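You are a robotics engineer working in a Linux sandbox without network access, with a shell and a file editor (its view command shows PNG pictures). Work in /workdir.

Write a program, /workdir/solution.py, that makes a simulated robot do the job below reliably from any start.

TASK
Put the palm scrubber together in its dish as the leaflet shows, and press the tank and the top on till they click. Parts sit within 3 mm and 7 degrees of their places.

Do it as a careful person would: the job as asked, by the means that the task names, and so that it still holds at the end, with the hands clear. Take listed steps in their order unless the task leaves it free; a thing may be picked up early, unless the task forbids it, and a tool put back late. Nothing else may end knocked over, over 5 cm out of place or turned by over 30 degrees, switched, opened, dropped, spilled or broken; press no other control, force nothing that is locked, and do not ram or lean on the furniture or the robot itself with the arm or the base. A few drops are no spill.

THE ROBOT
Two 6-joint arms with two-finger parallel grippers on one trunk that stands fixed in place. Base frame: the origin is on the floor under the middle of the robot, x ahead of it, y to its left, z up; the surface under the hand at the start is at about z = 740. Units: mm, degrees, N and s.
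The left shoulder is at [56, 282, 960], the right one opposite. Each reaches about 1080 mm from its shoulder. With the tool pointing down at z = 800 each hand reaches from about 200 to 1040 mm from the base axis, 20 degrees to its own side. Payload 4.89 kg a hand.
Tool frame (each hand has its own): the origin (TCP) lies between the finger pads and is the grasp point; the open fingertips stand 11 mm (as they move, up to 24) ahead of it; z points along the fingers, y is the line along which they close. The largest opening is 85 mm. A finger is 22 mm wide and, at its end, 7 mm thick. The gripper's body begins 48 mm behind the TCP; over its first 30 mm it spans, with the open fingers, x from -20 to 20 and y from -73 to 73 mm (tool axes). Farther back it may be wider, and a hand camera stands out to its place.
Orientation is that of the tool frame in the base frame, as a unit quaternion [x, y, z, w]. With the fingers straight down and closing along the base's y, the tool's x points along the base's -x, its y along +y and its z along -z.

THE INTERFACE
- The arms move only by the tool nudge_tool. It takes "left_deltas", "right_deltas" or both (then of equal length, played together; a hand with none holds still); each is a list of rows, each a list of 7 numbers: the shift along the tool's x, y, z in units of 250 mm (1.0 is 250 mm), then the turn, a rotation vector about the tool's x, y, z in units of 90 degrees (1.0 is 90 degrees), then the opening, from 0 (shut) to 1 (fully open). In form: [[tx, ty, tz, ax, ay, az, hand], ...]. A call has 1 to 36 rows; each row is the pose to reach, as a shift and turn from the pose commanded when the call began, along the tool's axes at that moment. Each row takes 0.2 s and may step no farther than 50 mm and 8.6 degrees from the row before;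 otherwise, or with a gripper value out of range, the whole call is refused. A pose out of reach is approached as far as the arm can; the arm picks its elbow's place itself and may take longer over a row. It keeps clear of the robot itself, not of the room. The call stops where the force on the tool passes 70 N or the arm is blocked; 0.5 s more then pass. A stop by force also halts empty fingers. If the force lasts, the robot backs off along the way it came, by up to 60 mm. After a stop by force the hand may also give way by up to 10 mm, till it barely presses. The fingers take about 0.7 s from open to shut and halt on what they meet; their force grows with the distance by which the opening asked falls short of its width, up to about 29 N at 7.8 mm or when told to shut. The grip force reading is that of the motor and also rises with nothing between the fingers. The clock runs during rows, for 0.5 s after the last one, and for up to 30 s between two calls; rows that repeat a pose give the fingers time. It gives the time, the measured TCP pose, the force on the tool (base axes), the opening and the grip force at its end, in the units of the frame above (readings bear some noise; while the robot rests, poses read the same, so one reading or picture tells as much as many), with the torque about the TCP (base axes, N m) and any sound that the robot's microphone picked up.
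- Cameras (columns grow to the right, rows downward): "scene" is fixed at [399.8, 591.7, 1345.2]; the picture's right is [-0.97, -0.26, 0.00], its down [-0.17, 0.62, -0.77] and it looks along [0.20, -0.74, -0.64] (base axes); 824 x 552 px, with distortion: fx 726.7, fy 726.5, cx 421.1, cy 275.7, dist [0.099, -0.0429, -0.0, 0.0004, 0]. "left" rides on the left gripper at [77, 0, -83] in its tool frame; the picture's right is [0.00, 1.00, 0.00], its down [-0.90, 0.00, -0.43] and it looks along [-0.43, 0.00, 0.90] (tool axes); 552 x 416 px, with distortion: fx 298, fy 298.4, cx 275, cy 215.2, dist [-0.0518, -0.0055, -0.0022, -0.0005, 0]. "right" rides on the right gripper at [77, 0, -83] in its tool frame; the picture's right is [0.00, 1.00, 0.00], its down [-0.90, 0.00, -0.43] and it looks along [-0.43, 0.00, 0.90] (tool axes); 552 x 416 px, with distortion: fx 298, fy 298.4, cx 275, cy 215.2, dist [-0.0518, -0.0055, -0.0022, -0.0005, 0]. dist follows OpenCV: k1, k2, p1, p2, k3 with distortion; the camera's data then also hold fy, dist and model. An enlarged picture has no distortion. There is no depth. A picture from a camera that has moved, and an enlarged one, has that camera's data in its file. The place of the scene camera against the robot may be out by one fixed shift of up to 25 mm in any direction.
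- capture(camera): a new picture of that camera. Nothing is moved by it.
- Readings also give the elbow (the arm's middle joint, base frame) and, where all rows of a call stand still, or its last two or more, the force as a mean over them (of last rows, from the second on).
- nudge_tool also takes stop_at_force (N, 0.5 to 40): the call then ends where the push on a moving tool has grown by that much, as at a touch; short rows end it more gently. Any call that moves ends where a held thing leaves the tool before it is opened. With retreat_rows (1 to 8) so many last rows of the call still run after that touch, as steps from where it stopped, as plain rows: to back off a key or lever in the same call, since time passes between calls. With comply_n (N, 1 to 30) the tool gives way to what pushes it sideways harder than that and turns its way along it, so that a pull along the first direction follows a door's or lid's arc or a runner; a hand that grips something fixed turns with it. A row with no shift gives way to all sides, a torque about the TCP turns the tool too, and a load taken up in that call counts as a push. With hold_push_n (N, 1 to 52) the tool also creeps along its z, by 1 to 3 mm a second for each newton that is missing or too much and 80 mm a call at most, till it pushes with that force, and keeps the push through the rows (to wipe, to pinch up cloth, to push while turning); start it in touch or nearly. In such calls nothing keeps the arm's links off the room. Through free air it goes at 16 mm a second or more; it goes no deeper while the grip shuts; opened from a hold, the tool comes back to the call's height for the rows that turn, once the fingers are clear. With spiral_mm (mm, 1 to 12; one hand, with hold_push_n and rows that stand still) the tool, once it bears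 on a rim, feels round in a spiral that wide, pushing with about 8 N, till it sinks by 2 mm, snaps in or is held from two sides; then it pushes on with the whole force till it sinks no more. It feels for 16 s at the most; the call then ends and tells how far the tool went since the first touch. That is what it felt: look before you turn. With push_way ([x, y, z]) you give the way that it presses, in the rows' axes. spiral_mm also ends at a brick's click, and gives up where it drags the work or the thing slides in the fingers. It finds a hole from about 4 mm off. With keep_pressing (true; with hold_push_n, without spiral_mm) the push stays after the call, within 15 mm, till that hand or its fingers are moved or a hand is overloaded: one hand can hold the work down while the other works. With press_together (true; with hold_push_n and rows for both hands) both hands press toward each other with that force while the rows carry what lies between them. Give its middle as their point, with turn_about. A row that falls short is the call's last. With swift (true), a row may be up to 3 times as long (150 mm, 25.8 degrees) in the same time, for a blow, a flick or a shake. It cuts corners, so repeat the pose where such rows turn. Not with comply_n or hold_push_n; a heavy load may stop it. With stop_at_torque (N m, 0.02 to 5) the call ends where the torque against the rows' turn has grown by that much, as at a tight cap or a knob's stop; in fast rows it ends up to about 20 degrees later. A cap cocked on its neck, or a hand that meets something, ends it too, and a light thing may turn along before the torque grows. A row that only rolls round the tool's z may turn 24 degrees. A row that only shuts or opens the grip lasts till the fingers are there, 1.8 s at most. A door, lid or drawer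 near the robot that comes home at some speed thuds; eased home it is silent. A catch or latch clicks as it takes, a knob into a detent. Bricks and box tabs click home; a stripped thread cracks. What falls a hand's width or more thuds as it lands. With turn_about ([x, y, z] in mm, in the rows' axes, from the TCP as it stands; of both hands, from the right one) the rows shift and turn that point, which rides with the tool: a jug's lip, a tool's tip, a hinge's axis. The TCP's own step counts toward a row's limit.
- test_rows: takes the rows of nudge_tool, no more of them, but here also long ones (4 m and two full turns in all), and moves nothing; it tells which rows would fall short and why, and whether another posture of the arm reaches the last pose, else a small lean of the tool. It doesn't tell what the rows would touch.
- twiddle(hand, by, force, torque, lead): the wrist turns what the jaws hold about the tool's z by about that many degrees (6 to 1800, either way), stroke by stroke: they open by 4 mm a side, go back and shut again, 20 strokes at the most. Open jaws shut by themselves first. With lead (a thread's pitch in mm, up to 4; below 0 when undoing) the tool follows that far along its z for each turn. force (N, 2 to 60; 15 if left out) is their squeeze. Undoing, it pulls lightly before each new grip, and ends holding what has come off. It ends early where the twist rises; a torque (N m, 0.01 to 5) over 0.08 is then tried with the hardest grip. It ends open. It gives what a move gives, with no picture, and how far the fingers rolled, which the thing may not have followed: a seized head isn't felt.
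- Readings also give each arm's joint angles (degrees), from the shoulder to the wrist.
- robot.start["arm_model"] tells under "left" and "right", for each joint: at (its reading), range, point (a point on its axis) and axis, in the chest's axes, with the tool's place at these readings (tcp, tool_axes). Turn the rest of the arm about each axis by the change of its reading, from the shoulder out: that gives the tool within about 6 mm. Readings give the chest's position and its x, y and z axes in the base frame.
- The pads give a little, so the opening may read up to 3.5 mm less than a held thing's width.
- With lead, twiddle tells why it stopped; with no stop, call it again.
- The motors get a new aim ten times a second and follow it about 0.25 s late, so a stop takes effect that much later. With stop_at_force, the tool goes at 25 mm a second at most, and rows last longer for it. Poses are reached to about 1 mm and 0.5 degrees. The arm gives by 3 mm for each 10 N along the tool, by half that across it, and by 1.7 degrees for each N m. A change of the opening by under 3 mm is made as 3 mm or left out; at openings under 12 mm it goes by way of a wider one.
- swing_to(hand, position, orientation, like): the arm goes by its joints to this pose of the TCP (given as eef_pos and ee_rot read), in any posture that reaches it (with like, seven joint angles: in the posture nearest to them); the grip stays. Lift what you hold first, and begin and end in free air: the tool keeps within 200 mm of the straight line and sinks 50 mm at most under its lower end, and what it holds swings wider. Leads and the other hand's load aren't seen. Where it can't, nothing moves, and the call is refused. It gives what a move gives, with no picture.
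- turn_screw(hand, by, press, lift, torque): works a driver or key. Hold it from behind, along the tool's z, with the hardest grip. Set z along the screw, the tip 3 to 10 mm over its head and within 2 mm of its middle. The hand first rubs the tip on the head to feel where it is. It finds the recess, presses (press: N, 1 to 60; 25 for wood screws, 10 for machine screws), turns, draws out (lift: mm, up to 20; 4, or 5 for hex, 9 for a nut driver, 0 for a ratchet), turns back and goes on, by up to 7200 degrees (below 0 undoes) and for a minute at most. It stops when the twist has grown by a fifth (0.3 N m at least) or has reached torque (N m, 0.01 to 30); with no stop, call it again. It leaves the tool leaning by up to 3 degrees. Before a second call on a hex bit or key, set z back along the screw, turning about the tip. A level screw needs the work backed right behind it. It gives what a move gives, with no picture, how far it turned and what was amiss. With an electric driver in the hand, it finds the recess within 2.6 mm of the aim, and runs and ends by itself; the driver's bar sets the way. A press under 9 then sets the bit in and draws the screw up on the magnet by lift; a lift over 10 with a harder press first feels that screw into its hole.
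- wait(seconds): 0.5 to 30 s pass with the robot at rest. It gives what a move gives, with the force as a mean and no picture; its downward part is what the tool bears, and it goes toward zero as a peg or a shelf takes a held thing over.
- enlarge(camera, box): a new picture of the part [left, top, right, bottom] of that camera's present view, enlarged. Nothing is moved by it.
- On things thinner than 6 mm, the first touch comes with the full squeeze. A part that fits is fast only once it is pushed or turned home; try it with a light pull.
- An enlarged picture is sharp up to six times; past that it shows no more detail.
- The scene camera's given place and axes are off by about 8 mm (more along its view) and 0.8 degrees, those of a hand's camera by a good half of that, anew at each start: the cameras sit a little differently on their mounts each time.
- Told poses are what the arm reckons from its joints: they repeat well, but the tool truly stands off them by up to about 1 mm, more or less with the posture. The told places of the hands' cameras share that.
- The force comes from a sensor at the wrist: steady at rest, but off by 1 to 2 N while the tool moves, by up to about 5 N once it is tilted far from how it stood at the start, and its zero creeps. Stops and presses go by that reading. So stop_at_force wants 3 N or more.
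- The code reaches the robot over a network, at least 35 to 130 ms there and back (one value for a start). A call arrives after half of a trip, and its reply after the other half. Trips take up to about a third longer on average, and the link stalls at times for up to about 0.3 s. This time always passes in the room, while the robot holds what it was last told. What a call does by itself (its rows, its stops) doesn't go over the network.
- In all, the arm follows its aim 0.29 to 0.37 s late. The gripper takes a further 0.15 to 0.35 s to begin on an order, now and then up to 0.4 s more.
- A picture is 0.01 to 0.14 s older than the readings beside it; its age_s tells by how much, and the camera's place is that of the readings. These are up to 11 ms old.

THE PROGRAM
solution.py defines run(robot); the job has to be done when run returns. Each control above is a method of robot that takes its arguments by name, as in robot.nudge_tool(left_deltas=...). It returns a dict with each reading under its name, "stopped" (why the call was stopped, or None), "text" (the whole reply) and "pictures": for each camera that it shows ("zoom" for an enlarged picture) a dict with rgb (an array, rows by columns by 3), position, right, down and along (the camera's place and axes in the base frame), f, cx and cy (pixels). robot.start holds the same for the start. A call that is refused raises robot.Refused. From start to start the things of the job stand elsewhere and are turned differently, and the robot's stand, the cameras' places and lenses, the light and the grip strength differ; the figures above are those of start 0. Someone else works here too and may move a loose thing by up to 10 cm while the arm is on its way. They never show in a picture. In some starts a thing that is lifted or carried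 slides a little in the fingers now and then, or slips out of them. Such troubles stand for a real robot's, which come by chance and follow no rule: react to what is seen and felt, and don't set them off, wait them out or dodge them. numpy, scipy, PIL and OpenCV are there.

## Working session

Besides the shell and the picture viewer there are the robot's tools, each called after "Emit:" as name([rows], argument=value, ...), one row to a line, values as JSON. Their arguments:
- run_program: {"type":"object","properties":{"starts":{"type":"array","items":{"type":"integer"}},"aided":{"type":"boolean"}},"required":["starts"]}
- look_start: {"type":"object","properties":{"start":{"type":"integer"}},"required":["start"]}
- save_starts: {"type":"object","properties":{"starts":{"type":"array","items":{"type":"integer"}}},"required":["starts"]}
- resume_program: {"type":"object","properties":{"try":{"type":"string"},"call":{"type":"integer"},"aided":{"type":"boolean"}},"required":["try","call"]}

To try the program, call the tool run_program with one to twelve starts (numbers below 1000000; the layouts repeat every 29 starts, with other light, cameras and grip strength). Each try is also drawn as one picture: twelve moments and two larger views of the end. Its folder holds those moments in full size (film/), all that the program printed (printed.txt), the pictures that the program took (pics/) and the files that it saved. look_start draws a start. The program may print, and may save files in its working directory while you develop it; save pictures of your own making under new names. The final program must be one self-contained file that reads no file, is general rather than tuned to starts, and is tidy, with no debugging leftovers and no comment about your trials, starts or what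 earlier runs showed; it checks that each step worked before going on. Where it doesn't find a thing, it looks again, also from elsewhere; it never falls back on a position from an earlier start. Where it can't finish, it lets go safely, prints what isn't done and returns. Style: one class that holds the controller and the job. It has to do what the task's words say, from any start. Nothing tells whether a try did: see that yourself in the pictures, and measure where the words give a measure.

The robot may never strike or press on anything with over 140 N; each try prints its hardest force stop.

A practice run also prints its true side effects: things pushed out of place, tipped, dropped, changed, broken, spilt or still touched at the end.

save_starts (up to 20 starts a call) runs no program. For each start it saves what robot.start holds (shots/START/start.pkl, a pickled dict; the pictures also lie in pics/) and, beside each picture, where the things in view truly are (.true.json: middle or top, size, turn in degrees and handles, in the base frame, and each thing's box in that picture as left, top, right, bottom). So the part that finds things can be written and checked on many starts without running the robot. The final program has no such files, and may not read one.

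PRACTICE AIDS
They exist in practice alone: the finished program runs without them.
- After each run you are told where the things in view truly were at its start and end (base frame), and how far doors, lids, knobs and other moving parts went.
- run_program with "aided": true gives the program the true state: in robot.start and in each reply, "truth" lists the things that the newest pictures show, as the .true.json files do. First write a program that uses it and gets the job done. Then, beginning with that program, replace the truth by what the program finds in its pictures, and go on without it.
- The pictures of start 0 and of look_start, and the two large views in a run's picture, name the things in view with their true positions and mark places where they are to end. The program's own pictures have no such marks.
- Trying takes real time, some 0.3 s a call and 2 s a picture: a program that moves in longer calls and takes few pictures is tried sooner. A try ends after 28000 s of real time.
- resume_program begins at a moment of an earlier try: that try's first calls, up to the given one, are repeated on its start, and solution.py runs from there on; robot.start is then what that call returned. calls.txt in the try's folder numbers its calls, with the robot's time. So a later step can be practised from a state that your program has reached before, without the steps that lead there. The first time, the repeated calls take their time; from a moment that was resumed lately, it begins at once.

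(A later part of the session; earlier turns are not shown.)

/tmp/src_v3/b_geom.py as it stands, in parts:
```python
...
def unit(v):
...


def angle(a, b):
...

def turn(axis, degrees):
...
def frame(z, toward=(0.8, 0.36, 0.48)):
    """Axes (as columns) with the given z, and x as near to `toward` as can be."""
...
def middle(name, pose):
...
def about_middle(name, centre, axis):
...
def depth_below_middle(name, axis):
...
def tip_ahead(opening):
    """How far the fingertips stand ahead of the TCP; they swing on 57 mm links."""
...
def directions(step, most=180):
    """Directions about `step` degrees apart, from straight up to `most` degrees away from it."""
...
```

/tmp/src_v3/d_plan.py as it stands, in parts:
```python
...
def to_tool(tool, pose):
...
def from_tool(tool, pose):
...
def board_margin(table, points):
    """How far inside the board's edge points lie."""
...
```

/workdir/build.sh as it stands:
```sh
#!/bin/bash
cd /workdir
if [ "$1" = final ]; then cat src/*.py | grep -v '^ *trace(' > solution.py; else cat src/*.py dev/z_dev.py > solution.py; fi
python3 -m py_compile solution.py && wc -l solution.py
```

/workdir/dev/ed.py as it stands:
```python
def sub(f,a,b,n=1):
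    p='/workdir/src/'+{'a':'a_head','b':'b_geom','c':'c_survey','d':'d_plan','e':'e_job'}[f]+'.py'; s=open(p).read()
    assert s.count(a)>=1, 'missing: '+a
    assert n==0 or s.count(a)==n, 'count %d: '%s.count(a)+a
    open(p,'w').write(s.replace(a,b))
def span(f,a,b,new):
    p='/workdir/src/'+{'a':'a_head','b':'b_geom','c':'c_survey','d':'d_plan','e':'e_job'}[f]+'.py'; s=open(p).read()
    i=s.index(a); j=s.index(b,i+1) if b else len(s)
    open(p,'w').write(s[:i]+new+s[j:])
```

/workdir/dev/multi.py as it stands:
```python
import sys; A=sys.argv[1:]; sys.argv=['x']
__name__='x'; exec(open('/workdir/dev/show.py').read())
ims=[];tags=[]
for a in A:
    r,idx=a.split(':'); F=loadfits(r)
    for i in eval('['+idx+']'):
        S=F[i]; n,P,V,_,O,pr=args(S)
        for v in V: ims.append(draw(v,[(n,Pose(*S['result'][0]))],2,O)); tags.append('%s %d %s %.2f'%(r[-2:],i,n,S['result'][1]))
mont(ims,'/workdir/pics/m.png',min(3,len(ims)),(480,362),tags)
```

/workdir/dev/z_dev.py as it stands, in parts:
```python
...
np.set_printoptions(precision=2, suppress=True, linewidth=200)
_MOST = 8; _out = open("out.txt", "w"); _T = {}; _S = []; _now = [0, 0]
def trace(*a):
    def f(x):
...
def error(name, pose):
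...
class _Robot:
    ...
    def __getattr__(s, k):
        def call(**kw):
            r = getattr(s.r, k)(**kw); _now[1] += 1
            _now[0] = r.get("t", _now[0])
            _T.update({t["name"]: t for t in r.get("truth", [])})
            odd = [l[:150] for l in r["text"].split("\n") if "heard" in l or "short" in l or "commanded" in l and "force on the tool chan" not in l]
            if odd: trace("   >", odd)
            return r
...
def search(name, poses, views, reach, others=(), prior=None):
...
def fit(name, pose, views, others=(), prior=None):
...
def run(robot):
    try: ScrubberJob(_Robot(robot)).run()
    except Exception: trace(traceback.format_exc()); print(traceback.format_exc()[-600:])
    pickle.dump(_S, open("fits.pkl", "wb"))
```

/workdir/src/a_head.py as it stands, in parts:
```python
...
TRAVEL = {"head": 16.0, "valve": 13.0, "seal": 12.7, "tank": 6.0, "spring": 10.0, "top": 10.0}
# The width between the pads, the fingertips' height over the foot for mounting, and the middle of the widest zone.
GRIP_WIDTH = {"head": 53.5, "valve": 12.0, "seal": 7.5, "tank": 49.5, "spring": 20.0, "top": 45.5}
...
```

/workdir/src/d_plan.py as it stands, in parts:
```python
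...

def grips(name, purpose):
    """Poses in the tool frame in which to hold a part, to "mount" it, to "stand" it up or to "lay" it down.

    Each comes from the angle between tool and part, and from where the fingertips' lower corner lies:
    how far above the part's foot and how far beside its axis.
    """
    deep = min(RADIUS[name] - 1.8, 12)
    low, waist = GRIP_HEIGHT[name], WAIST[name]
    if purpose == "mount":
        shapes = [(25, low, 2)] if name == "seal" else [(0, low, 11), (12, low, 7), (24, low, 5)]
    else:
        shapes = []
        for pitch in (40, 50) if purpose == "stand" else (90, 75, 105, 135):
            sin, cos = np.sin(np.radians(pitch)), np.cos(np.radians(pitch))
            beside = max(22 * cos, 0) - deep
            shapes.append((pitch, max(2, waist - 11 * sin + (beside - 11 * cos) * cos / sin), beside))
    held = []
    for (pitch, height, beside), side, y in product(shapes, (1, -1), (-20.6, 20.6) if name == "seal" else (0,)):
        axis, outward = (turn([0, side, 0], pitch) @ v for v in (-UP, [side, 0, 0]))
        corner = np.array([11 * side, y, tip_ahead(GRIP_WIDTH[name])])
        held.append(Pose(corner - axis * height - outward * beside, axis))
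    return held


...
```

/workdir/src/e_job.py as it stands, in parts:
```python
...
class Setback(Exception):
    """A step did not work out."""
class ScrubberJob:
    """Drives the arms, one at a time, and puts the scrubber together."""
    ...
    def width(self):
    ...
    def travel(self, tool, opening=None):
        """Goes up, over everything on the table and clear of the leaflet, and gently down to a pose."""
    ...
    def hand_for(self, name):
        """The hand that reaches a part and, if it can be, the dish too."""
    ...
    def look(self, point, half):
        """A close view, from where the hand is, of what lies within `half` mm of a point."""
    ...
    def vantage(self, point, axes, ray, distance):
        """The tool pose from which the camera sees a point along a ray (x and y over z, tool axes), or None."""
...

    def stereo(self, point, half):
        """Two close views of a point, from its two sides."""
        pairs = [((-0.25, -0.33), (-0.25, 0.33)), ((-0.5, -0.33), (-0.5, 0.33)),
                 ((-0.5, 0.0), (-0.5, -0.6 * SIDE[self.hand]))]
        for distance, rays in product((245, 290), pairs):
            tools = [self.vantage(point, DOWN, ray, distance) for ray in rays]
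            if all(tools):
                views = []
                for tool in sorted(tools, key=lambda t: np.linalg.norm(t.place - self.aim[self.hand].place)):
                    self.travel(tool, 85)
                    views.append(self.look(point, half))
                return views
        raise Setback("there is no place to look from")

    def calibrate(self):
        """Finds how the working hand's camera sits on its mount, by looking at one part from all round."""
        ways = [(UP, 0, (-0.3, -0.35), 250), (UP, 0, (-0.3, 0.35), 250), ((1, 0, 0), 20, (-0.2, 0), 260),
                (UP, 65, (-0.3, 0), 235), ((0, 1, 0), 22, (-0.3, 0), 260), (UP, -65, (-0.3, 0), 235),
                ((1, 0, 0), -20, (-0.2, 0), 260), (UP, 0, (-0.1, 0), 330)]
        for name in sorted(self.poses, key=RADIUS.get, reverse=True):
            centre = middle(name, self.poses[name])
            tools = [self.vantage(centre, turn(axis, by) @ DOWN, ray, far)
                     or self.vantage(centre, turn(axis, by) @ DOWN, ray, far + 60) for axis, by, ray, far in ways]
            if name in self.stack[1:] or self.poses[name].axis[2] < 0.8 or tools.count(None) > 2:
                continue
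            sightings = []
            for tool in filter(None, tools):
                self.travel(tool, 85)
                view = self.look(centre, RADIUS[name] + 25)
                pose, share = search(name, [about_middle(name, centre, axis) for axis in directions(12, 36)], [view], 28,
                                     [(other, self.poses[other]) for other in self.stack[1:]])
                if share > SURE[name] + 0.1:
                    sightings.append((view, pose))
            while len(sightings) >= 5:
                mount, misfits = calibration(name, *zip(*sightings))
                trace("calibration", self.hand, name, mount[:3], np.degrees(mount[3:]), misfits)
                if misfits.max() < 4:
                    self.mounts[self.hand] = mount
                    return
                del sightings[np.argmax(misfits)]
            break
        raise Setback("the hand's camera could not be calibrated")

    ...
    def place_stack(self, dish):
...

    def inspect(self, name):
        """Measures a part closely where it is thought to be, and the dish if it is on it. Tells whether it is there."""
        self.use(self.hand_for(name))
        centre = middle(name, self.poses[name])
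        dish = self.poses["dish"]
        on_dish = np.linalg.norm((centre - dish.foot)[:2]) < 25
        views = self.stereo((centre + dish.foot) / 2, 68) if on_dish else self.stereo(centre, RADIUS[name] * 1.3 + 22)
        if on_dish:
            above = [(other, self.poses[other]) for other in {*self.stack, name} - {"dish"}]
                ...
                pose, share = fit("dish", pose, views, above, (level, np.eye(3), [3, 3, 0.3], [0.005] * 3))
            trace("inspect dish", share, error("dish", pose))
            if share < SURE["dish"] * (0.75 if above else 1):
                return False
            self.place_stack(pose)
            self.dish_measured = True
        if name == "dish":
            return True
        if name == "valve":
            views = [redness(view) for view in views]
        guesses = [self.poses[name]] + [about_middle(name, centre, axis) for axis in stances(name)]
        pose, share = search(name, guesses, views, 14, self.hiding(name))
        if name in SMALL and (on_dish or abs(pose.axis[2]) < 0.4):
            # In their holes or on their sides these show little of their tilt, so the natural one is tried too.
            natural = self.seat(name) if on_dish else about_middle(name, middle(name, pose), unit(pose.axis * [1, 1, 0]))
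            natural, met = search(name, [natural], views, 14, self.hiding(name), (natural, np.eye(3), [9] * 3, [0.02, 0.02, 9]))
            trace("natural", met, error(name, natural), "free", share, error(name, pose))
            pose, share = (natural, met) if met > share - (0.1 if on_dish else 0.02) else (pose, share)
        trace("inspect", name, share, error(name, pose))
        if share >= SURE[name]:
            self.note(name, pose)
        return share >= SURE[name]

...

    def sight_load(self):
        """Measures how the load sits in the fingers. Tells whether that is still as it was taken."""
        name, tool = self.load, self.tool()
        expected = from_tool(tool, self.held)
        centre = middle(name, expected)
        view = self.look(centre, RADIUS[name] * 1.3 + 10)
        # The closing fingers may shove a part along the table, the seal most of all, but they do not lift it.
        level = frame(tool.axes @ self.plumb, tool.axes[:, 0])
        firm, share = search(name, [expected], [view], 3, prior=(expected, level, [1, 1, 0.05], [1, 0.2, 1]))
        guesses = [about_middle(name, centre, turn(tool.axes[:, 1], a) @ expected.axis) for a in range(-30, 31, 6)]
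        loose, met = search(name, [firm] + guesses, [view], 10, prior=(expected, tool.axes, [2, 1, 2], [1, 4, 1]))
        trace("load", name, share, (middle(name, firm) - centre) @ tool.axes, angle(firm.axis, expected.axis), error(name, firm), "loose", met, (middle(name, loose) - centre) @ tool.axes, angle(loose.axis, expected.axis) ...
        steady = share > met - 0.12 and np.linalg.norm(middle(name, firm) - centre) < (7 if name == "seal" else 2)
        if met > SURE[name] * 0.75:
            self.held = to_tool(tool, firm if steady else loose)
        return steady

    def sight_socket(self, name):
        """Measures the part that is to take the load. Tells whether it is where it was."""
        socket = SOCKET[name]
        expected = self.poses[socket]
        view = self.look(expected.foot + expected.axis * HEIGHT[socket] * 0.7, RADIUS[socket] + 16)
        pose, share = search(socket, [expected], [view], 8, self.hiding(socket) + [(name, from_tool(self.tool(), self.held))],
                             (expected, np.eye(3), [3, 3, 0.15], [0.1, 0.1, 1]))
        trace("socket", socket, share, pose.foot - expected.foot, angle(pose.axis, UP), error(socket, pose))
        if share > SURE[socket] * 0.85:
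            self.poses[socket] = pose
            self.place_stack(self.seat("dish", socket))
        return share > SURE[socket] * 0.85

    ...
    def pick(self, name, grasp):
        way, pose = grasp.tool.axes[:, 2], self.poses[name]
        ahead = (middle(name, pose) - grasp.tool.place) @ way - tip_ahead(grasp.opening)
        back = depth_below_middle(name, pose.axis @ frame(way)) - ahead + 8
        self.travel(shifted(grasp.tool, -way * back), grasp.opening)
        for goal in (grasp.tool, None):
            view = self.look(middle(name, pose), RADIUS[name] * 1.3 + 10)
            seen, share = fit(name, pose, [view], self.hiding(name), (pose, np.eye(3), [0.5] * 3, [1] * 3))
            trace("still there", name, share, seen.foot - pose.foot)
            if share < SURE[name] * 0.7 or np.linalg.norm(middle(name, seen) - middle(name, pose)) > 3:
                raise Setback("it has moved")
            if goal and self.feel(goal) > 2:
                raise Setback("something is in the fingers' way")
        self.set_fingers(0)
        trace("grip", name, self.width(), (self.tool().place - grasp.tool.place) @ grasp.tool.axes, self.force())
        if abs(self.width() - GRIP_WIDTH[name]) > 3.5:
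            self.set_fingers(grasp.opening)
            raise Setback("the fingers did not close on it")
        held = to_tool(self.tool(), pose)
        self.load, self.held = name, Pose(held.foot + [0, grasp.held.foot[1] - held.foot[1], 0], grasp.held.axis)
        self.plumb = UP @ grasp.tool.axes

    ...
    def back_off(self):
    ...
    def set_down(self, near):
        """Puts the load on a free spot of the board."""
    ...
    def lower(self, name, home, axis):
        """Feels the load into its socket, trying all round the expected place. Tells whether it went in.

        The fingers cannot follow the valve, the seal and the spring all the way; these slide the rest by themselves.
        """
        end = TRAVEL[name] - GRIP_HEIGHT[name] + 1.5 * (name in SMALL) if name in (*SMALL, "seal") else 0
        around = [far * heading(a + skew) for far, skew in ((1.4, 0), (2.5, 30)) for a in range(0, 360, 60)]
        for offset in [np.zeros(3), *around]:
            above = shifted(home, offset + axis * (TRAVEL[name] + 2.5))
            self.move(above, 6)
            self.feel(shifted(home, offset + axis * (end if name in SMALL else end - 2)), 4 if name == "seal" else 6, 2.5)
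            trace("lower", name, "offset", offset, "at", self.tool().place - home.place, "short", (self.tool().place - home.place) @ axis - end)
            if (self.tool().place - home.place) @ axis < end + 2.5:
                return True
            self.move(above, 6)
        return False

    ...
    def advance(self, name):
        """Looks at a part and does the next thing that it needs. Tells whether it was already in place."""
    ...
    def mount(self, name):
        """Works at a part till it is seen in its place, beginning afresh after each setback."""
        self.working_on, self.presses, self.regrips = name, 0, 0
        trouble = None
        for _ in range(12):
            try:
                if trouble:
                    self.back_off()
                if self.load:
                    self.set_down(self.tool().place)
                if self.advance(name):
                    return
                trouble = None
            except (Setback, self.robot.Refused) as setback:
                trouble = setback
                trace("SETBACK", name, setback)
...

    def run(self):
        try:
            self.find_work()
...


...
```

```bash
cd /workdir && cp -r src /tmp/src_v3b && cat > /tmp/e1.py <<'EOF'
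exec(open('/workdir/dev/ed.py').read())
sub('a', '''# The width between the pads,''', '''# How low over a seated part's foot the fingers that hold it can come.
LEDGE = {"head": 16.5, "valve": 14.5, "seal": 12.7, "tank": -7.0, "spring": 11.5, "top": -0.5}
# The width between the pads,''')
span('e', '    def stereo(self', '    def calibrate(self', '''    def stereo(self, *spots):
        """For each spot (a point and a half width), two close views from its two sides."""
        pairs = [((-0.25, -0.33), (-0.25, 0.33)), ((-0.5, -0.33), (-0.5, 0.33)),
                 ((-0.5, 0.0), (-0.5, -0.6 * SIDE[self.hand]))]
        for distance, rays in product((245, 290), pairs):
            tools = [self.vantage(spots[0][0], DOWN, ray, distance) for ray in rays]
            if all(tools):
                views = []
                for tool in sorted(tools, key=lambda t: np.linalg.norm(t.place - self.aim[self.hand].place)):
                    self.travel(tool, 85)
                    views.append([self.look(*spot) for spot in spots])
                return list(zip(*views))
        raise Setback("there is no place to look from")

''')
span('e', '    def inspect(self', '        if name == "valve":\n', '''    def measure_dish(self, views, name):
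        """Fits the dish, which bears the stack and perhaps the named part, to some views. Tells whether it is there."""
        dish = self.poses["dish"]
        above = [(other, self.poses[other]) for other in {*self.stack, name} - {"dish"}]
        guesses = [dish] + [about_middle("dish", middle("dish", dish), axis) for axis in directions(9, 18)]
        pose, share = search("dish", guesses, views, 14, above)
        if angle(pose.axis, UP) < 3:
            level = Pose(np.array([*pose.foot[:2], BOARD_Z if pose.foot[2] > MAT_Z + 6 else MAT_Z]), UP)
            pose, share = fit("dish", pose, views, above, (level, np.eye(3), [3, 3, 0.3], [0.005] * 3))
        trace("inspect dish", share, error("dish", pose))
        if share < SURE["dish"] * (0.75 if above else 1):
            return False
        self.place_stack(pose)
        self.dish_measured = True
        return True

    def inspect(self, name):
        """Measures a part closely where it is thought to be, and the dish if it is on it. Tells whether it is there."""
        self.use(self.hand_for(name))
        centre, dish = middle(name, self.poses[name]), self.poses["dish"].foot
        close, wide = (centre, RADIUS[name] * 1.3 + 22), ((centre + dish) / 2, 68)
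        on_dish = np.linalg.norm((centre - dish)[:2]) < 25
        if on_dish:
            pairs = self.stereo(wide, close) if name in SMALL else self.stereo(wide)
            if not self.measure_dish(pairs[0], name):
                return False
            if name == "dish":
                return True
        else:
            pairs = self.stereo(close)
        views = pairs[-1]
''')
span('e', '    def sight_load(self', '    def sight_socket(self', '''    def sight_load(self):
        """Measures how the load sits in the fingers. Tells whether it can be mounted so."""
        name, tool = self.load, self.tool()
        expected = from_tool(tool, self.held)
        centre = middle(name, expected)
        views = [self.look(centre, RADIUS[name] * 1.3 + 10)]
        # The closing fingers may shove a part along the table, the seal most of all, but they do not lift it.
        level = frame(tool.axes @ self.plumb, tool.axes[:, 0])
        turns = [about_middle(name, centre, turn(tool.axes[:, 1], a) @ expected.axis) for a in range(-30, 31, 6)]
        firm = search(name, [expected], views, 3, prior=(expected, level, [1, 1, 0.05], [1, 0.2, 1]))
        slid = search(name, [expected], views, 10, prior=(expected, tool.axes, [2, 1, 2], [1, 0.2, 1]))
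        turned = search(name, [slid[0]] + turns, views, 10, prior=(expected, tool.axes, [2, 1, 2], [1, 4, 1]))
        pose, share = best = [firm, slid, turned][np.argmax([firm[1], slid[1] - 0.08, turned[1] - 0.14])]
        trace("load", name, "choice", [f is best for f in (firm, slid, turned)].index(True), *[(f[1], (middle(name, f[0]) - centre) @ tool.axes, angle(f[0].axis, expected.axis)) for f in (firm, slid, turned)], error(name, pose))
        if share < SURE[name] * 0.75:
            return False
        self.held = to_tool(tool, pose)
        if name in (*SMALL, "seal"):
            return best is firm and np.linalg.norm(middle(name, pose) - centre) < (7 if name == "seal" else 2)
        return angle(pose.axis, expected.axis) < 5

''')
span('e', '        end = TRAVEL[name] - GRIP', '        around = [', '''        tips = np.array([[x, 0, tip_ahead(self.width())] for x in (-11, 11)])
        end = max(LEDGE[name] - np.min((tips - self.held.foot * [1, 0, 1]) @ self.held.axis), 0)
''')
EOF
python3 /tmp/e1.py && python3 - <<'EOF'
p='/workdir/dev/z_dev.py'; s=open(p).read()
s=s.replace('''            r = getattr(s.r, k)(**kw); _now[1] += 1
''','''            job = _JOB and _JOB[0]
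            key = job and job.hand + "_deltas"
            if k == "nudge_tool" and job and job.load in _DROP and len(kw) == 1 and len(kw[key]) >= 4 and _rng.random() < 0.55:
                _DROP.remove(job.load); j = _rng.integers(0, len(kw[key]) - 1)
                for row in kw[key][j:]: row[6] = (job.width() + 14) / 85
                r = s.r.nudge_tool(**kw); trace("INJECTED DROP", job.load, j, len(kw[key]), r[job.hand + "_eef_pos"]); _now[1] += 2
                return dict(s.r.nudge_tool(**{key: [[0] * 7]}), stopped="left the tool")
            r = getattr(s.r, k)(**kw); _now[1] += 1
''')
s=s.replace('_MOST = 8;','_DROP = []; _JOB = []; _rng = np.random.default_rng()\n_MOST = 8;')
s=s.replace('try: ScrubberJob(_Robot(robot)).run()','try: _JOB.append(ScrubberJob(_Robot(robot))); _JOB[0].run()')
open(p,'w').write(s)
open('/workdir/build.sh','w').write('''#!/bin/bash
cd /workdir
if [ "$1" = final ]; then cat src/*.py | grep -v '^ *trace(' > solution.py; else cat src/*.py dev/z_dev.py > solution.py; fi
if [ "$1" = drop ]; then sed -i 's/^_DROP = \\[\\]/_DROP = list(SEAT)/; s/^_MOST = 8/_MOST = 14/' solution.py; fi
python3 -m py_compile solution.py && wc -l solution.py
''')
EOF
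cat > /tmp/e2.py <<'EOF'
exec(open('/workdir/dev/ed.py').read())
span('e', '        trouble = None\n        for _ in range(12)', '    def run(self)', '''        troubles = []
        for _ in range(14):
            try:
                if troubles:
                    self.back_off()
                if self.load:
                    self.set_down(self.tool().place)
                if self.advance(name):
                    return
                troubles = []
            except (Setback, self.robot.Refused) as setback:
                troubles.append(str(setback))
                trace("SETBACK", name, setback)
                if troubles.count(troubles[-1]) == 4:
                    break
        raise Setback(f"{name}: {troubles[-1] if troubles else 'it does not sit right'}")

''')
EOF
python3 /tmp/e2.py; ./build.sh drop
```

```text
1458 solution.py
```

Emit:
run_program(starts=[55], aided=true)

```text
start 55: the program ran to its end; ended at 604 s after 420 calls; force stops 0; side effects: none; picture: runs/030_start55/film.png
truly, at the start (base frame, mm): scrubber dish middle [499.0, -6.0, 764.0], turned 114.0 degrees; bristle head middle [657.0, -108.0, 773.0], turned -163.0 degrees; soap valve middle [656.0, -28.0, 764.0], turned -104.0 degrees; tank seal middle [635.0, 82.0, 756.0], turned 26.0 degrees; pump spring middle [505.0, 93.0, 763.0], turned -35.0 degrees; soap tank middle [665.0, -206.0, 779.0], turned 170.0 degrees; pump top middle [512.0, -190.0, 768.0], turned -36.0 degrees; striped glass cloth middle [498.0, 305.0, 750.0], its own corners [[601.0, 406.0, 745.0], [440.0, 432.0, 741.0], [404.0, 191.0, 741.0], [592.0, 191.0, 743.0]], 55% lying open; tray divider middle [575.0, -267.0, 766.0], turned 0.0 degrees; checked tea towel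 middle [707.0, 301.0, 754.0], its own corners [[754.0, 337.0, 748.0], [651.0, 414.0, 726.0], [605.0, 185.0, 748.0], [817.0, 207.0, 741.0]], 37% lying open; small grey board middle [581.0, -40.0, 747.0], turned -93.0 degrees; cloth tray middle [605.0, -430.0, 760.0], turned -90.0 degrees; scrubber leaflet middle [829.0, -47.0, 874.0], turned -89.0 degrees
truly, at the end (base frame, mm): scrubber dish middle [517.0, -5.0, 764.0], turned 116.0 degrees; bristle head middle [518.0, -5.0, 779.0], turned -147.0 degrees; soap valve middle [518.0, -4.0, 797.0], turned -139.0 degrees; tank seal middle [518.0, -5.0, 789.0], turned 22.0 degrees; pump spring middle [518.0, -5.0, 845.0], turned -43.0 degrees; soap tank middle [518.0, -5.0, 819.0], turned 173.0 degrees; pump top middle [518.0, -5.0, 850.0], turned -25.0 degrees; lemon curd jar middle [485.0, -660.0, 766.0], turned -90.0 degrees; cloth tray middle [605.0, -430.0, 760.0], turned -90.0 degrees; striped glass cloth middle [498.0, 305.0, 750.0], its own corners [[601.0, 406.0, 745.0], [440.0, 432.0, 741.0], [404.0, 191.0, 741.0], [592.0, 191.0, 743.0]], 55% lying open; shortbread box middle [605.0, -660.0, 756.0], turned 3.0 degrees; plum jam jar middle [475.0, -755.0, 766.0], turned -90.0 degrees; tray divider middle [575.0, -267.0, 766.0], turned 0.0 degrees; fudge box middle [590.0, -750.0, 755.0], turned -4.0 degrees; checked tea towel middle [707.0, 301.0, 754.0], its own corners [[754.0, 337.0, 748.0], [651.0, 414.0, 726.0], [605.0, 185.0, 748.0], [817.0, 207.0, 741.0]], 37% lying open
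The scrubber is put together; the tank and the top have clicked.
```

```bash
cd /workdir; grep -E 'INJECT|SETB|state|grasp| load |natural' runs/030_start55/out.txt | sed -E 's/ +/ /g' | cut -c1-190
```

```text
 83 c57 s55 state head 174.91 -6.09 0.45 set()
 83 c57 s55 grasp head mount right ([ 0. 0. 39.53] [ 0. 0. -1.] 0.00) 67.50 roll 1.26 [ 0.01 -0. -1. ] (22.19 17.61)
 91 c63 s57 INJECTED DROP head 1 5 [656.9, -108.9, 857.6]
 91 c65 s57 SETBACK head it slipped out of the fingers
 100 c70 s58 state head 175.76 -5.28 0.43 set()
 100 c70 s58 grasp head mount right ([ 0. 0. 39.53] [ 0. 0. -1.] 0.00) 67.50 roll 1.17 [ 0. -0.01 -1. ] (22.96 17.00)
 115 c81 s64 load head choice 1 (0.82 [ 0.02 -0.74 -0.02] 0.04) (0.94 [ 0.48 -0.68 -1.02] 0.43) (0.93 [ 0.54 -0.67 -1.07] 0.52) ERR [-0.8 -0.5 1.7] tilt 0.2/0 at [557.0, 17.0, 828.0]
 127 c90 s67 state head 0.55 -0.04 0.35 set()
 132 c94 s68 state valve 141.46 -32.49 0.60 set()
 132 c94 s68 grasp valve mount right ([ 0. 0. 35.7] [ 0. 0. -1.] 0.00) 26.00 roll 7.43 [-0.01 0. -1. ] (12.58 61.84)
 139 c100 s70 INJECTED DROP valve 0 5 [656.1, -28.6, 853.6]
 139 c102 s70 SETBACK valve it slipped out of the fingers
 147 c107 s71 state valve 141.37 -34.99 1.69 set()
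 147 c107 s71 grasp valve mount right ([ 0. 0. 35.7] [ 0. 0. -1.] 0.00) 26.00 roll 7.21 [ 0.02 0.02 -1. ] (9.62 61.54)
 159 c117 s77 load valve choice 1 (0.58 [-0.77 -0.35 0.01] 0.06) (0.99 [ 1.91 -0.43 -4.54] 0.49) (1.00 [-0.13 -0.45 -1.79] 4.04) ERR [-2. -0.9 3. ] tilt 0.3/2 at [539.0, 6.0, 849.0]
 159 c117 s77 SETBACK valve it has slid in the fingers
 165 c121 s80 load valve choice 0 (1.00 [ 0.18 0.19 -0. ] 0.10) (1.00 [ 0.33 0.18 -0.21] 0.12) (1.00 [0.15 0.18 0.03] 0.35) ERR [-2.5 -0.9 3. ] tilt 0.4/2 at [616.0, 5.0, 786.0]
 176 c130 s81 state valve 99.03 -33.00 0.84 set()
 176 c130 s81 grasp valve mount right ([ 0. 0. 35.7] [ 0. 0. -1.] 0.00) 26.00 roll -3.93 [-0.01 0.01 -1. ] (12.09 34.45)
 187 c140 s87 load valve choice 1 (0.86 [-0.27 -0.01 -0.01] 0.49) (1.00 [ 0.97 -0.22 -2.03] 0.88) (1.00 [-0.02 -0.23 -0.69] 2.04) ERR [-1.1 -1.3 2.1] tilt 0.7/1 at [539.0, 7.0, 847.0]
 187 c140 s87 SETBACK valve it has slid in the fingers
 194 c144 s90 load valve choice 0 (0.99 [ 0.13 -0.11 0. ] 0.28) (0.99 [-0.15 -0.1 0.41] 0.20) (0.99 [ 0.06 -0.09 0.13] 0.41) ERR [-1.2 -1.2 2.9] tilt 0.3/1 at [614.0, 5.0, 786.0]
 204 c153 s91 state valve 98.33 -33.01 0.85 set()
 204 c153 s91 grasp valve mount right ([ 0. 0. 35.7] [ 0. 0. -1.] 0.00) 26.00 roll -3.86 [-0.01 0.01 -1. ] (12.32 34.12)
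 209 c156 s92 SETBACK valve it has moved
 232 c172 s111 natural 0.80 ERR [-0.7 -1. 1. ] tilt 90.0/90 at [576.0, -76.0, 760.0] free 0.80 ERR [-0.2 -0.5 0. ] tilt 81.8/90 at [576.0, -76.0, 760.0]
 232 c172 s111 state valve 91.86 -36.57 89.98 set()
 232 c172 s111 grasp valve stand right ([ 8.04 0. 35.39] [-0.77 0. -0.64] 0.00) 26.00 roll 142.54 [ 0.37 0.52 -0.77] (4.34 23.34)
 247 c180 s113 SETBACK valve the fingers did not close on it
 257 c187 s115 natural 1.00 ERR [-0.7 -0.7 0.2] tilt 90.0/90 at [578.0, -73.0, 760.0] free 0.99 ERR [-0.7 -0.8 0.4] tilt 87.3/90 at [578.0, -73.0, 760.0]
 257 c187 s115 state valve 90.75 -37.42 89.98 set()
 257 c187 s115 grasp valve stand right ([ 8.04 0. 35.39] [-0.77 0. -0.64] 0.00) 26.00 roll 142.52 [ 0.37 0.52 -0.77] (3.50 21.65)
 272 c195 s117 SETBACK valve the fingers did not close on it
 282 c202 s119 natural 0.82 ERR [-1.7 -1.6 3.2] tilt 90.0/90 at [578.0, -72.0, 759.0] free 0.82 ERR [-1.7 -1.6 3.2] tilt 88.2/90 at [578.0, -72.0, 759.0]
 282 c202 s119 state valve 89.98 -35.41 89.98 set()
 282 c202 s119 grasp valve stand right ([ 8.04 0. 35.39] [-0.77 0. -0.64] 0.00) 26.00 roll 140.89 [ 0.36 0.53 -0.77] (5.51 21.42)
 296 c210 s121 SETBACK valve the fingers did not close on it
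 306 c217 s123 natural 0.95 ERR [ 0.1 -1.1 -0.6] tilt 90.0/90 at [585.0, -64.0, 760.0] free 0.94 ERR [ 0.1 -1.1 -0.7] tilt 91.5/90 at [585.0, -64.0, 760.0]
 306 c217 s123 state valve 90.34 -38.21 89.98 set()
 306 c217 s123 grasp valve stand right ([ 8.04 0. 35.39] [-0.77 0. -0.64] 0.00) 26.00 roll 128.52 [ 0.26 0.59 -0.77] (2.70 22.62)
 329 c229 s128 load valve choice 1 (0.90 [ 0.85 -0.77 0.7 ] 1.81) (0.98 [ 2.23 -0.56 -1.54] 0.16) (0.99 [ 2.38 -0.55 -1.79] 0.71) ERR [-1.2 -1.7 -0.8] tilt 0.3/1 at [594.0, -71.0, 789.0]
 341 c238 s129 state valve 101.71 -33.29 0.90 set()
 341 c238 s129 grasp valve mount right ([ 0. 0. 35.7] [ 0. 0. -1.] 0.00) 26.00 roll 5.93 [-0.01 0.01 -1. ] (12.01 33.72)
 353 c248 s135 load valve choice 0 (1.00 [ 0. -0.29 -0.01] 0.98) (1.00 [ 0.47 -0.29 -0.68] 1.16) (1.00 [ 0.41 -0.29 -0.59] 1.16) ERR [ 0. 0.2 -0.1] tilt 0.5/2 at [539.0, 6.0, 848.0]
 364 c259 s139 natural 0.83 ERR [ 0. -0.7 0.5] tilt 0.0/0 at [517.0, -6.0, 797.0] free 0.83 ERR [ 0.2 -0.7 0.5] tilt 1.6/0 at [517.0, -6.0, 797.0]
 364 c259 s139 state valve 0.65 0.28 0.00 set()
 369 c263 s140 state seal 147.77 -34.21 1.35 set()
 369 c263 s140 grasp seal mount right ([-9.61 20.6 26.43] [ 0.42 0. -0.91] 0.00) 18.50 roll -0.04 [-0.34 -0.21 -0.92] (0.99 57.41)
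 378 c269 s142 INJECTED DROP seal 3 5 [647.7, 65.1, 849.3]
 378 c271 s142 SETBACK seal it slipped out of the fingers
 386 c276 s143 state seal 149.47 -33.85 1.02 set()
 386 c276 s143 grasp seal mount right ([-9.61 20.6 26.43] [ 0.42 0. -0.91] 0.00) 18.50 roll -0.71 [-0.35 -0.21 -0.91] (1.33 51.92)
 398 c286 s149 load seal choice 0 (0.93 [-0.96 -0.11 -0.44] 0.28) (0.99 [-0.2 -0.37 -1.85] 0.06) (1.00 [-0.2 -0.38 -1.84] 0.29) ERR [-0.4 -0.1 -0.9] tilt 0.0/1 at [556.0, 17.0, 840.0]
 409 c295 s152 state seal 1.04 -0.10 0.65 set()
 414 c299 s153 state tank 249.55 -39.64 0.06 set()
 414 c299 s153 grasp tank mount right ([ 0. 0. 41.3] [ 0. 0. -1.] 0.00) 63.50 roll -37.61 [-0. 0. -1.] (24.53 17.34)
 424 c304 s155 INJECTED DROP tank 2 5 [664.2, -207.1, 860.7]
 424 c306 s155 SETBACK tank it slipped out of the fingers
 432 c311 s156 state tank 249.06 -40.78 0.41 set()
 432 c311 s156 grasp tank mount right ([ 0. 0. 41.3] [ 0. 0. -1.] 0.00) 63.50 roll -22.67 [ 0. 0.01 -1. ] (23.38 12.03)
 446 c320 s162 load tank choice 1 (0.79 [ 0.41 -0.2 -0.03] 0.91) (0.95 [ 1.08 -0.36 -1.34] 0.36) (0.95 [ 1.08 -0.36 -1.34] 0.36) ERR [-0.5 -0.9 1.2] tilt 0.3/0 at [555.0, 16.0, 870.0]
 462 c331 s165 state tank 1.12 0.50 0.34 {'tank'}
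 467 c335 s166 state spring 100.36 -81.12 0.53 {'tank'}
 467 c335 s166 grasp spring mount right ([ 0. 0. 32.51] [ 0. 0. -1.] 0.00) 34.00 roll -7.01 [ 0.01 -0. -1. ] (9.42 26.07)
 478 c341 s168 INJECTED DROP spring 2 7 [504.3, 93.7, 889.3]
 478 c343 s168 SETBACK spring it slipped out of the fingers
 487 c348 s169 state spring 99.25 -80.39 0.64 {'tank'}
 487 c348 s169 grasp spring mount right ([ 0. 0. 32.51] [ 0. 0. -1.] 0.00) 34.00 roll -7.01 [ 0.01 -0. -1. ] (10.10 24.81)
 503 c358 s175 load spring choice 0 (0.89 [ 0.09 -0.21 -0. ] 0.92) (0.88 [-0.32 -0.16 0.89] 1.00) (0.89 [-0.37 -0.15 0.99] 1.14) ERR [ 0.1 -0.5 0.5] tilt 1.0/1 at [542.0, 9.0, 894.0]
 515 c369 s179 natural 0.84 ERR [-0.6 -0.4 1.3] tilt 0.0/0 at [518.0, -6.0, 845.0] free 0.84 ERR [-0.3 -0.3 1.5] tilt 2.0/0 at [518.0, -6.0, 845.0]
 515 c369 s179 state spring 0.85 0.93 0.00 {'tank'}
 542 c384 s185 state top 185.12 -82.08 0.80 {'tank'}
 542 c384 s185 grasp top mount right ([ 0. 0. 26.98] [ 0. 0. -1.] 0.00) 59.50 roll -3.42 [ 0.01 0.01 -1. ] (8.12 14.93)
 554 c390 s187 INJECTED DROP top 1 8 [511.9, -190.9, 894.1]
 554 c392 s187 SETBACK top it slipped out of the fingers
 562 c397 s188 state top 185.59 -83.02 1.43 {'tank'}
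 562 c397 s188 grasp top mount right ([ 0. 0. 26.98] [ 0. 0. -1.] 0.00) 59.50 roll -4.02 [ 0.01 0.02 -1. ] (6.50 13.07)
 580 c407 s194 load top choice 1 (0.49 [-0.69 -0.55 -0.01] 0.33) (0.88 [ 0.48 -0.68 -2.5 ] 1.09) (0.88 [ 0.49 -0.7 -2.59] 1.24) ERR [-0.4 -1. 0.8] tilt 1.0/1 at [554.0, 16.0, 902.0]
 596 c418 s197 state top 1.26 0.08 0.50 {'top', 'tank'}
```

```bash
cd /workdir && awk '$1>=205 && $1<=342' runs/030_start55/out.txt | grep -v find | sed -E 's/ +/ /g' | cut -c1-170 | grep -vE 'natural|state|grasp'; python3 dev/multi.py 030_start55:111,112,113,117,121,125,126
```

```text
 209 c156 s92 still there valve 0.00 [ 0.01 -0.01 0. ]
 209 c156 s92 SETBACK valve it has moved
 214 c161 s93 inspect valve 0.00 ERR [38. 80.3 4.6] tilt 0.9/90 at [576.0, -76.0, 760.0]
 218 c168 s94 table ([581.4 -40.3 753. ] 393.40 -252.30 189.70 [737.38 -37.58 741. ])
 232 c172 s111 inspect valve 0.80 ERR [-0.7 -1. 1. ] tilt 90.0/90 at [576.0, -76.0, 760.0]
 243 c176 s112 still there valve 0.99 [ 0.28 -0.01 0.18]
 244 c178 s113 still there valve 0.99 [0.53 0.35 0.32]
 246 c179 s113 grip valve 0.00 [-0.06 -0.05 -0.86] [-1.8 -0.6 2.1]
 247 c180 s113 SETBACK valve the fingers did not close on it
 257 c187 s115 inspect valve 1.00 ERR [-0.7 -0.7 0.2] tilt 90.0/90 at [578.0, -73.0, 760.0]
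 267 c191 s116 still there valve 1.00 [-0.52 -0.74 0.39]
 268 c193 s117 still there valve 0.99 [-0.37 -0.42 0.32]
 270 c194 s117 grip valve 0.00 [ 0.87 0.47 -2.89] [-3.6 -2.4 8.2]
 272 c195 s117 SETBACK valve the fingers did not close on it
 282 c202 s119 inspect valve 0.82 ERR [-1.7 -1.6 3.2] tilt 90.0/90 at [578.0, -72.0, 759.0]
 292 c206 s120 still there valve 0.99 [ 1.03 0.1 -0.09]
 293 c208 s121 still there valve 0.85 [0.84 0.22 0.01]
 295 c209 s121 grip valve 0.00 [0.21 0.29 0.37] [-1.3 0.4 1.3]
 296 c210 s121 SETBACK valve the fingers did not close on it
 306 c217 s123 inspect valve 0.95 ERR [ 0.1 -1.1 -0.6] tilt 90.0/90 at [585.0, -64.0, 760.0]
 315 c221 s124 still there valve 1.00 [-0.18 -0.41 1.01]
 317 c223 s125 still there valve 1.00 [-0.21 -0.12 0.75]
 318 c224 s125 grip valve 11.60 [0.4 0.34 0.13] [-1.3 0.7 -0.1]
 329 c229 s128 load valve choice 1 (0.90 [ 0.85 -0.77 0.7 ] 1.81) (0.98 [ 2.23 -0.56 -1.54] 0.16) (0.99 [ 2.38 -0.55 -1.79] 0.71) ERR [-1.2 -1.7 -0.8] tilt 0.3/1 at [594.
 333 c231 s128 set down valve 2.86 [0. 0. 2.]
 341 c238 s129 inspect valve 0.95 ERR [ 0.2 -0.5 0.3] tilt 0.9/0 at [596.0, -69.0, 764.0]
```

View /workdir/pics/m.png

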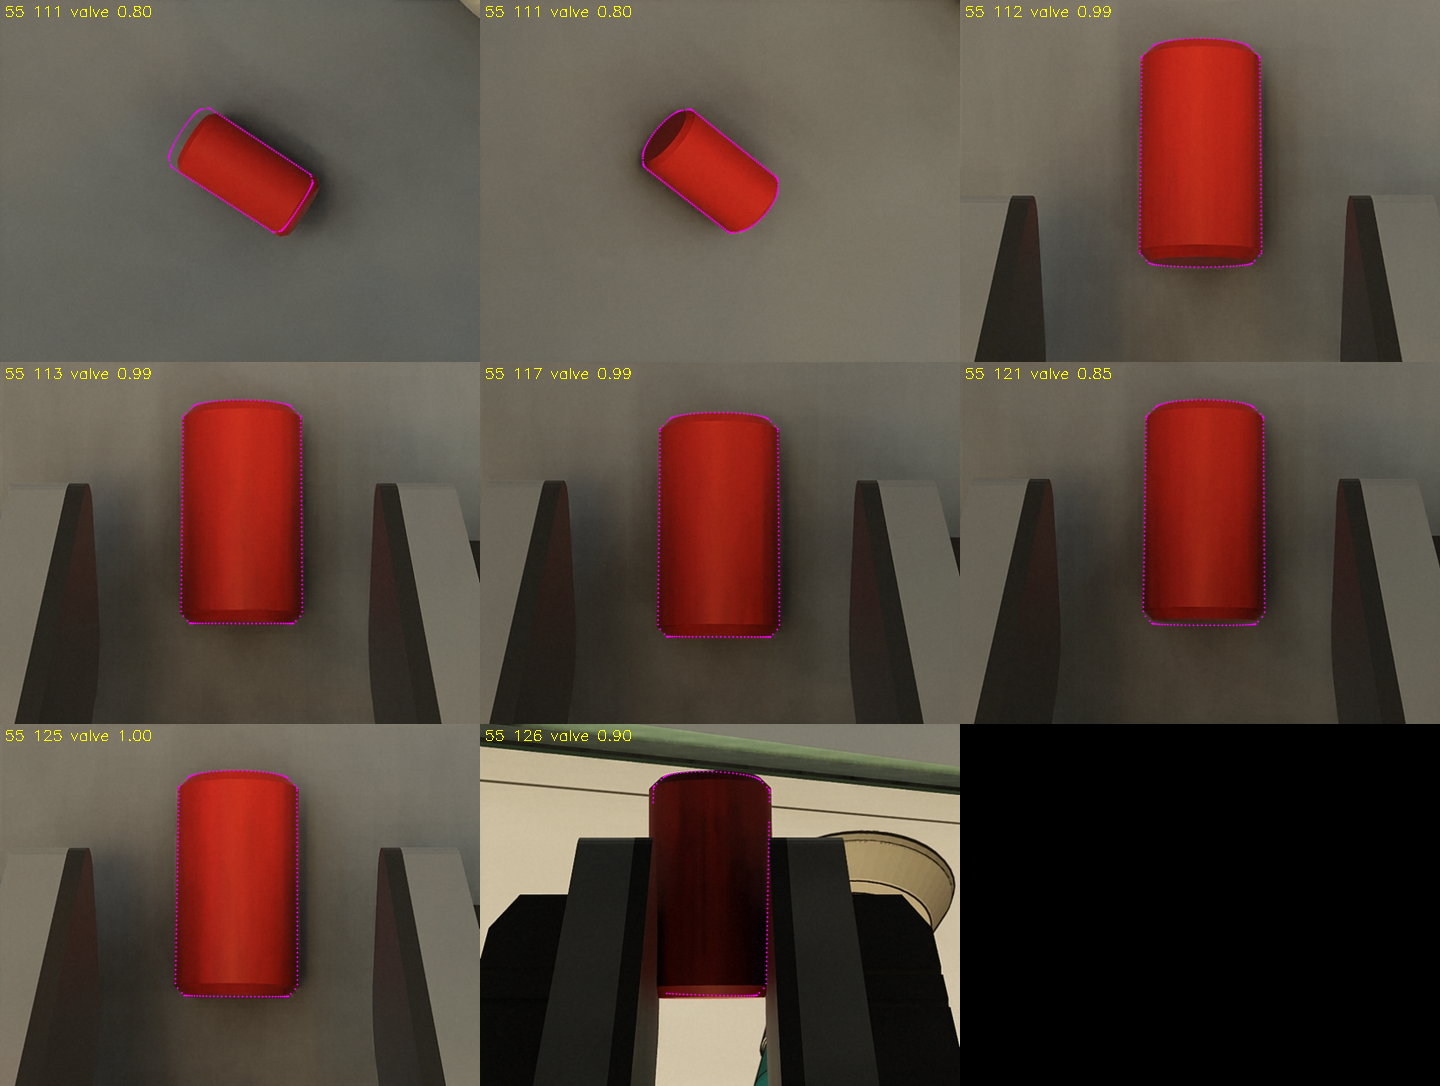

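```bash
cd /workdir && cat > /tmp/e1.py <<'EOF'
exec(open('/workdir/dev/ed.py').read())
sub('d', '''def grips(name, purpose):''', '''def settled(name, pose, table, eye):
    """A pose measured from `eye`, made to rest flat on the board or the mat if it nearly does."""
    centre = middle(name, pose)
    ground = BOARD_Z if board_margin(table, centre) > 0 else MAT_Z
    for axis in [UP, -UP] + [unit(pose.axis * [1, 1, 0])] * (name in SMALL):
        gap = centre[2] - depth_below_middle(name, axis) - ground
        if angle(axis, pose.axis) < 3.5 and abs(gap) < 4:
            return about_middle(name, centre - gap * (eye - centre) / (eye - centre)[2], axis)
    return pose


def grips(name, purpose):''')
sub('d', 'deep = min(RADIUS[name] - 1.8, 12)', 'deep = min(RADIUS[name] * 0.83, 12)')
sub('e', '''            pose, share = (natural, met) if met > share - (0.1 if on_dish else 0.02) else (pose, share)
''', '''            pose, share = (natural, met) if met > share - (0.1 if on_dish else 0.02) else (pose, share)
        if not on_dish:
            pose = settled(name, pose, self.table, (views[0].eye + views[1].eye) / 2)
''')
sub('e', '''Pose(held.foot + [0, grasp.held.foot[1] - held.foot[1], 0], grasp.held.axis)''', '''Pose(held.foot * [1, 0, 1] + grasp.held.foot * [0, 1, 0], unit(held.axis * [1, 0, 1]))''')
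sub('e', '[1, 1, 0.05], [1, 0.2, 1]))', '[1, 1, 0.05], [1, 0.4, 1]))')
sub('e', '[2, 1, 2], [1, 0.2, 1]))', '[1, 1, 1], [1, 1, 1]))')
span('e', '        if name in (*SMALL, "seal"):\n            return best', '    def sight_socket', '''        shift = middle(name, pose) - centre
        if name == "seal":
            shift = shift @ level[:, 2]
        return angle(pose.axis, expected.axis) < 5 and np.linalg.norm(shift) < (2.5 if name in REVERSIBLE else 10)

''')
sub('e', 'pose, share = best = [firm, slid, turned][np.argmax([firm[1], slid[1] - 0.08, turned[1] - 0.14])]', 'pose, share = [firm, slid, turned][np.argmax([firm[1], slid[1] - 0.08, turned[1] - 0.14])]')
sub('e', '[f is best for f in', '[f[0] is pose for f in')
EOF
python3 /tmp/e1.py && ./build.sh drop
```

```text
1472 solution.py
```

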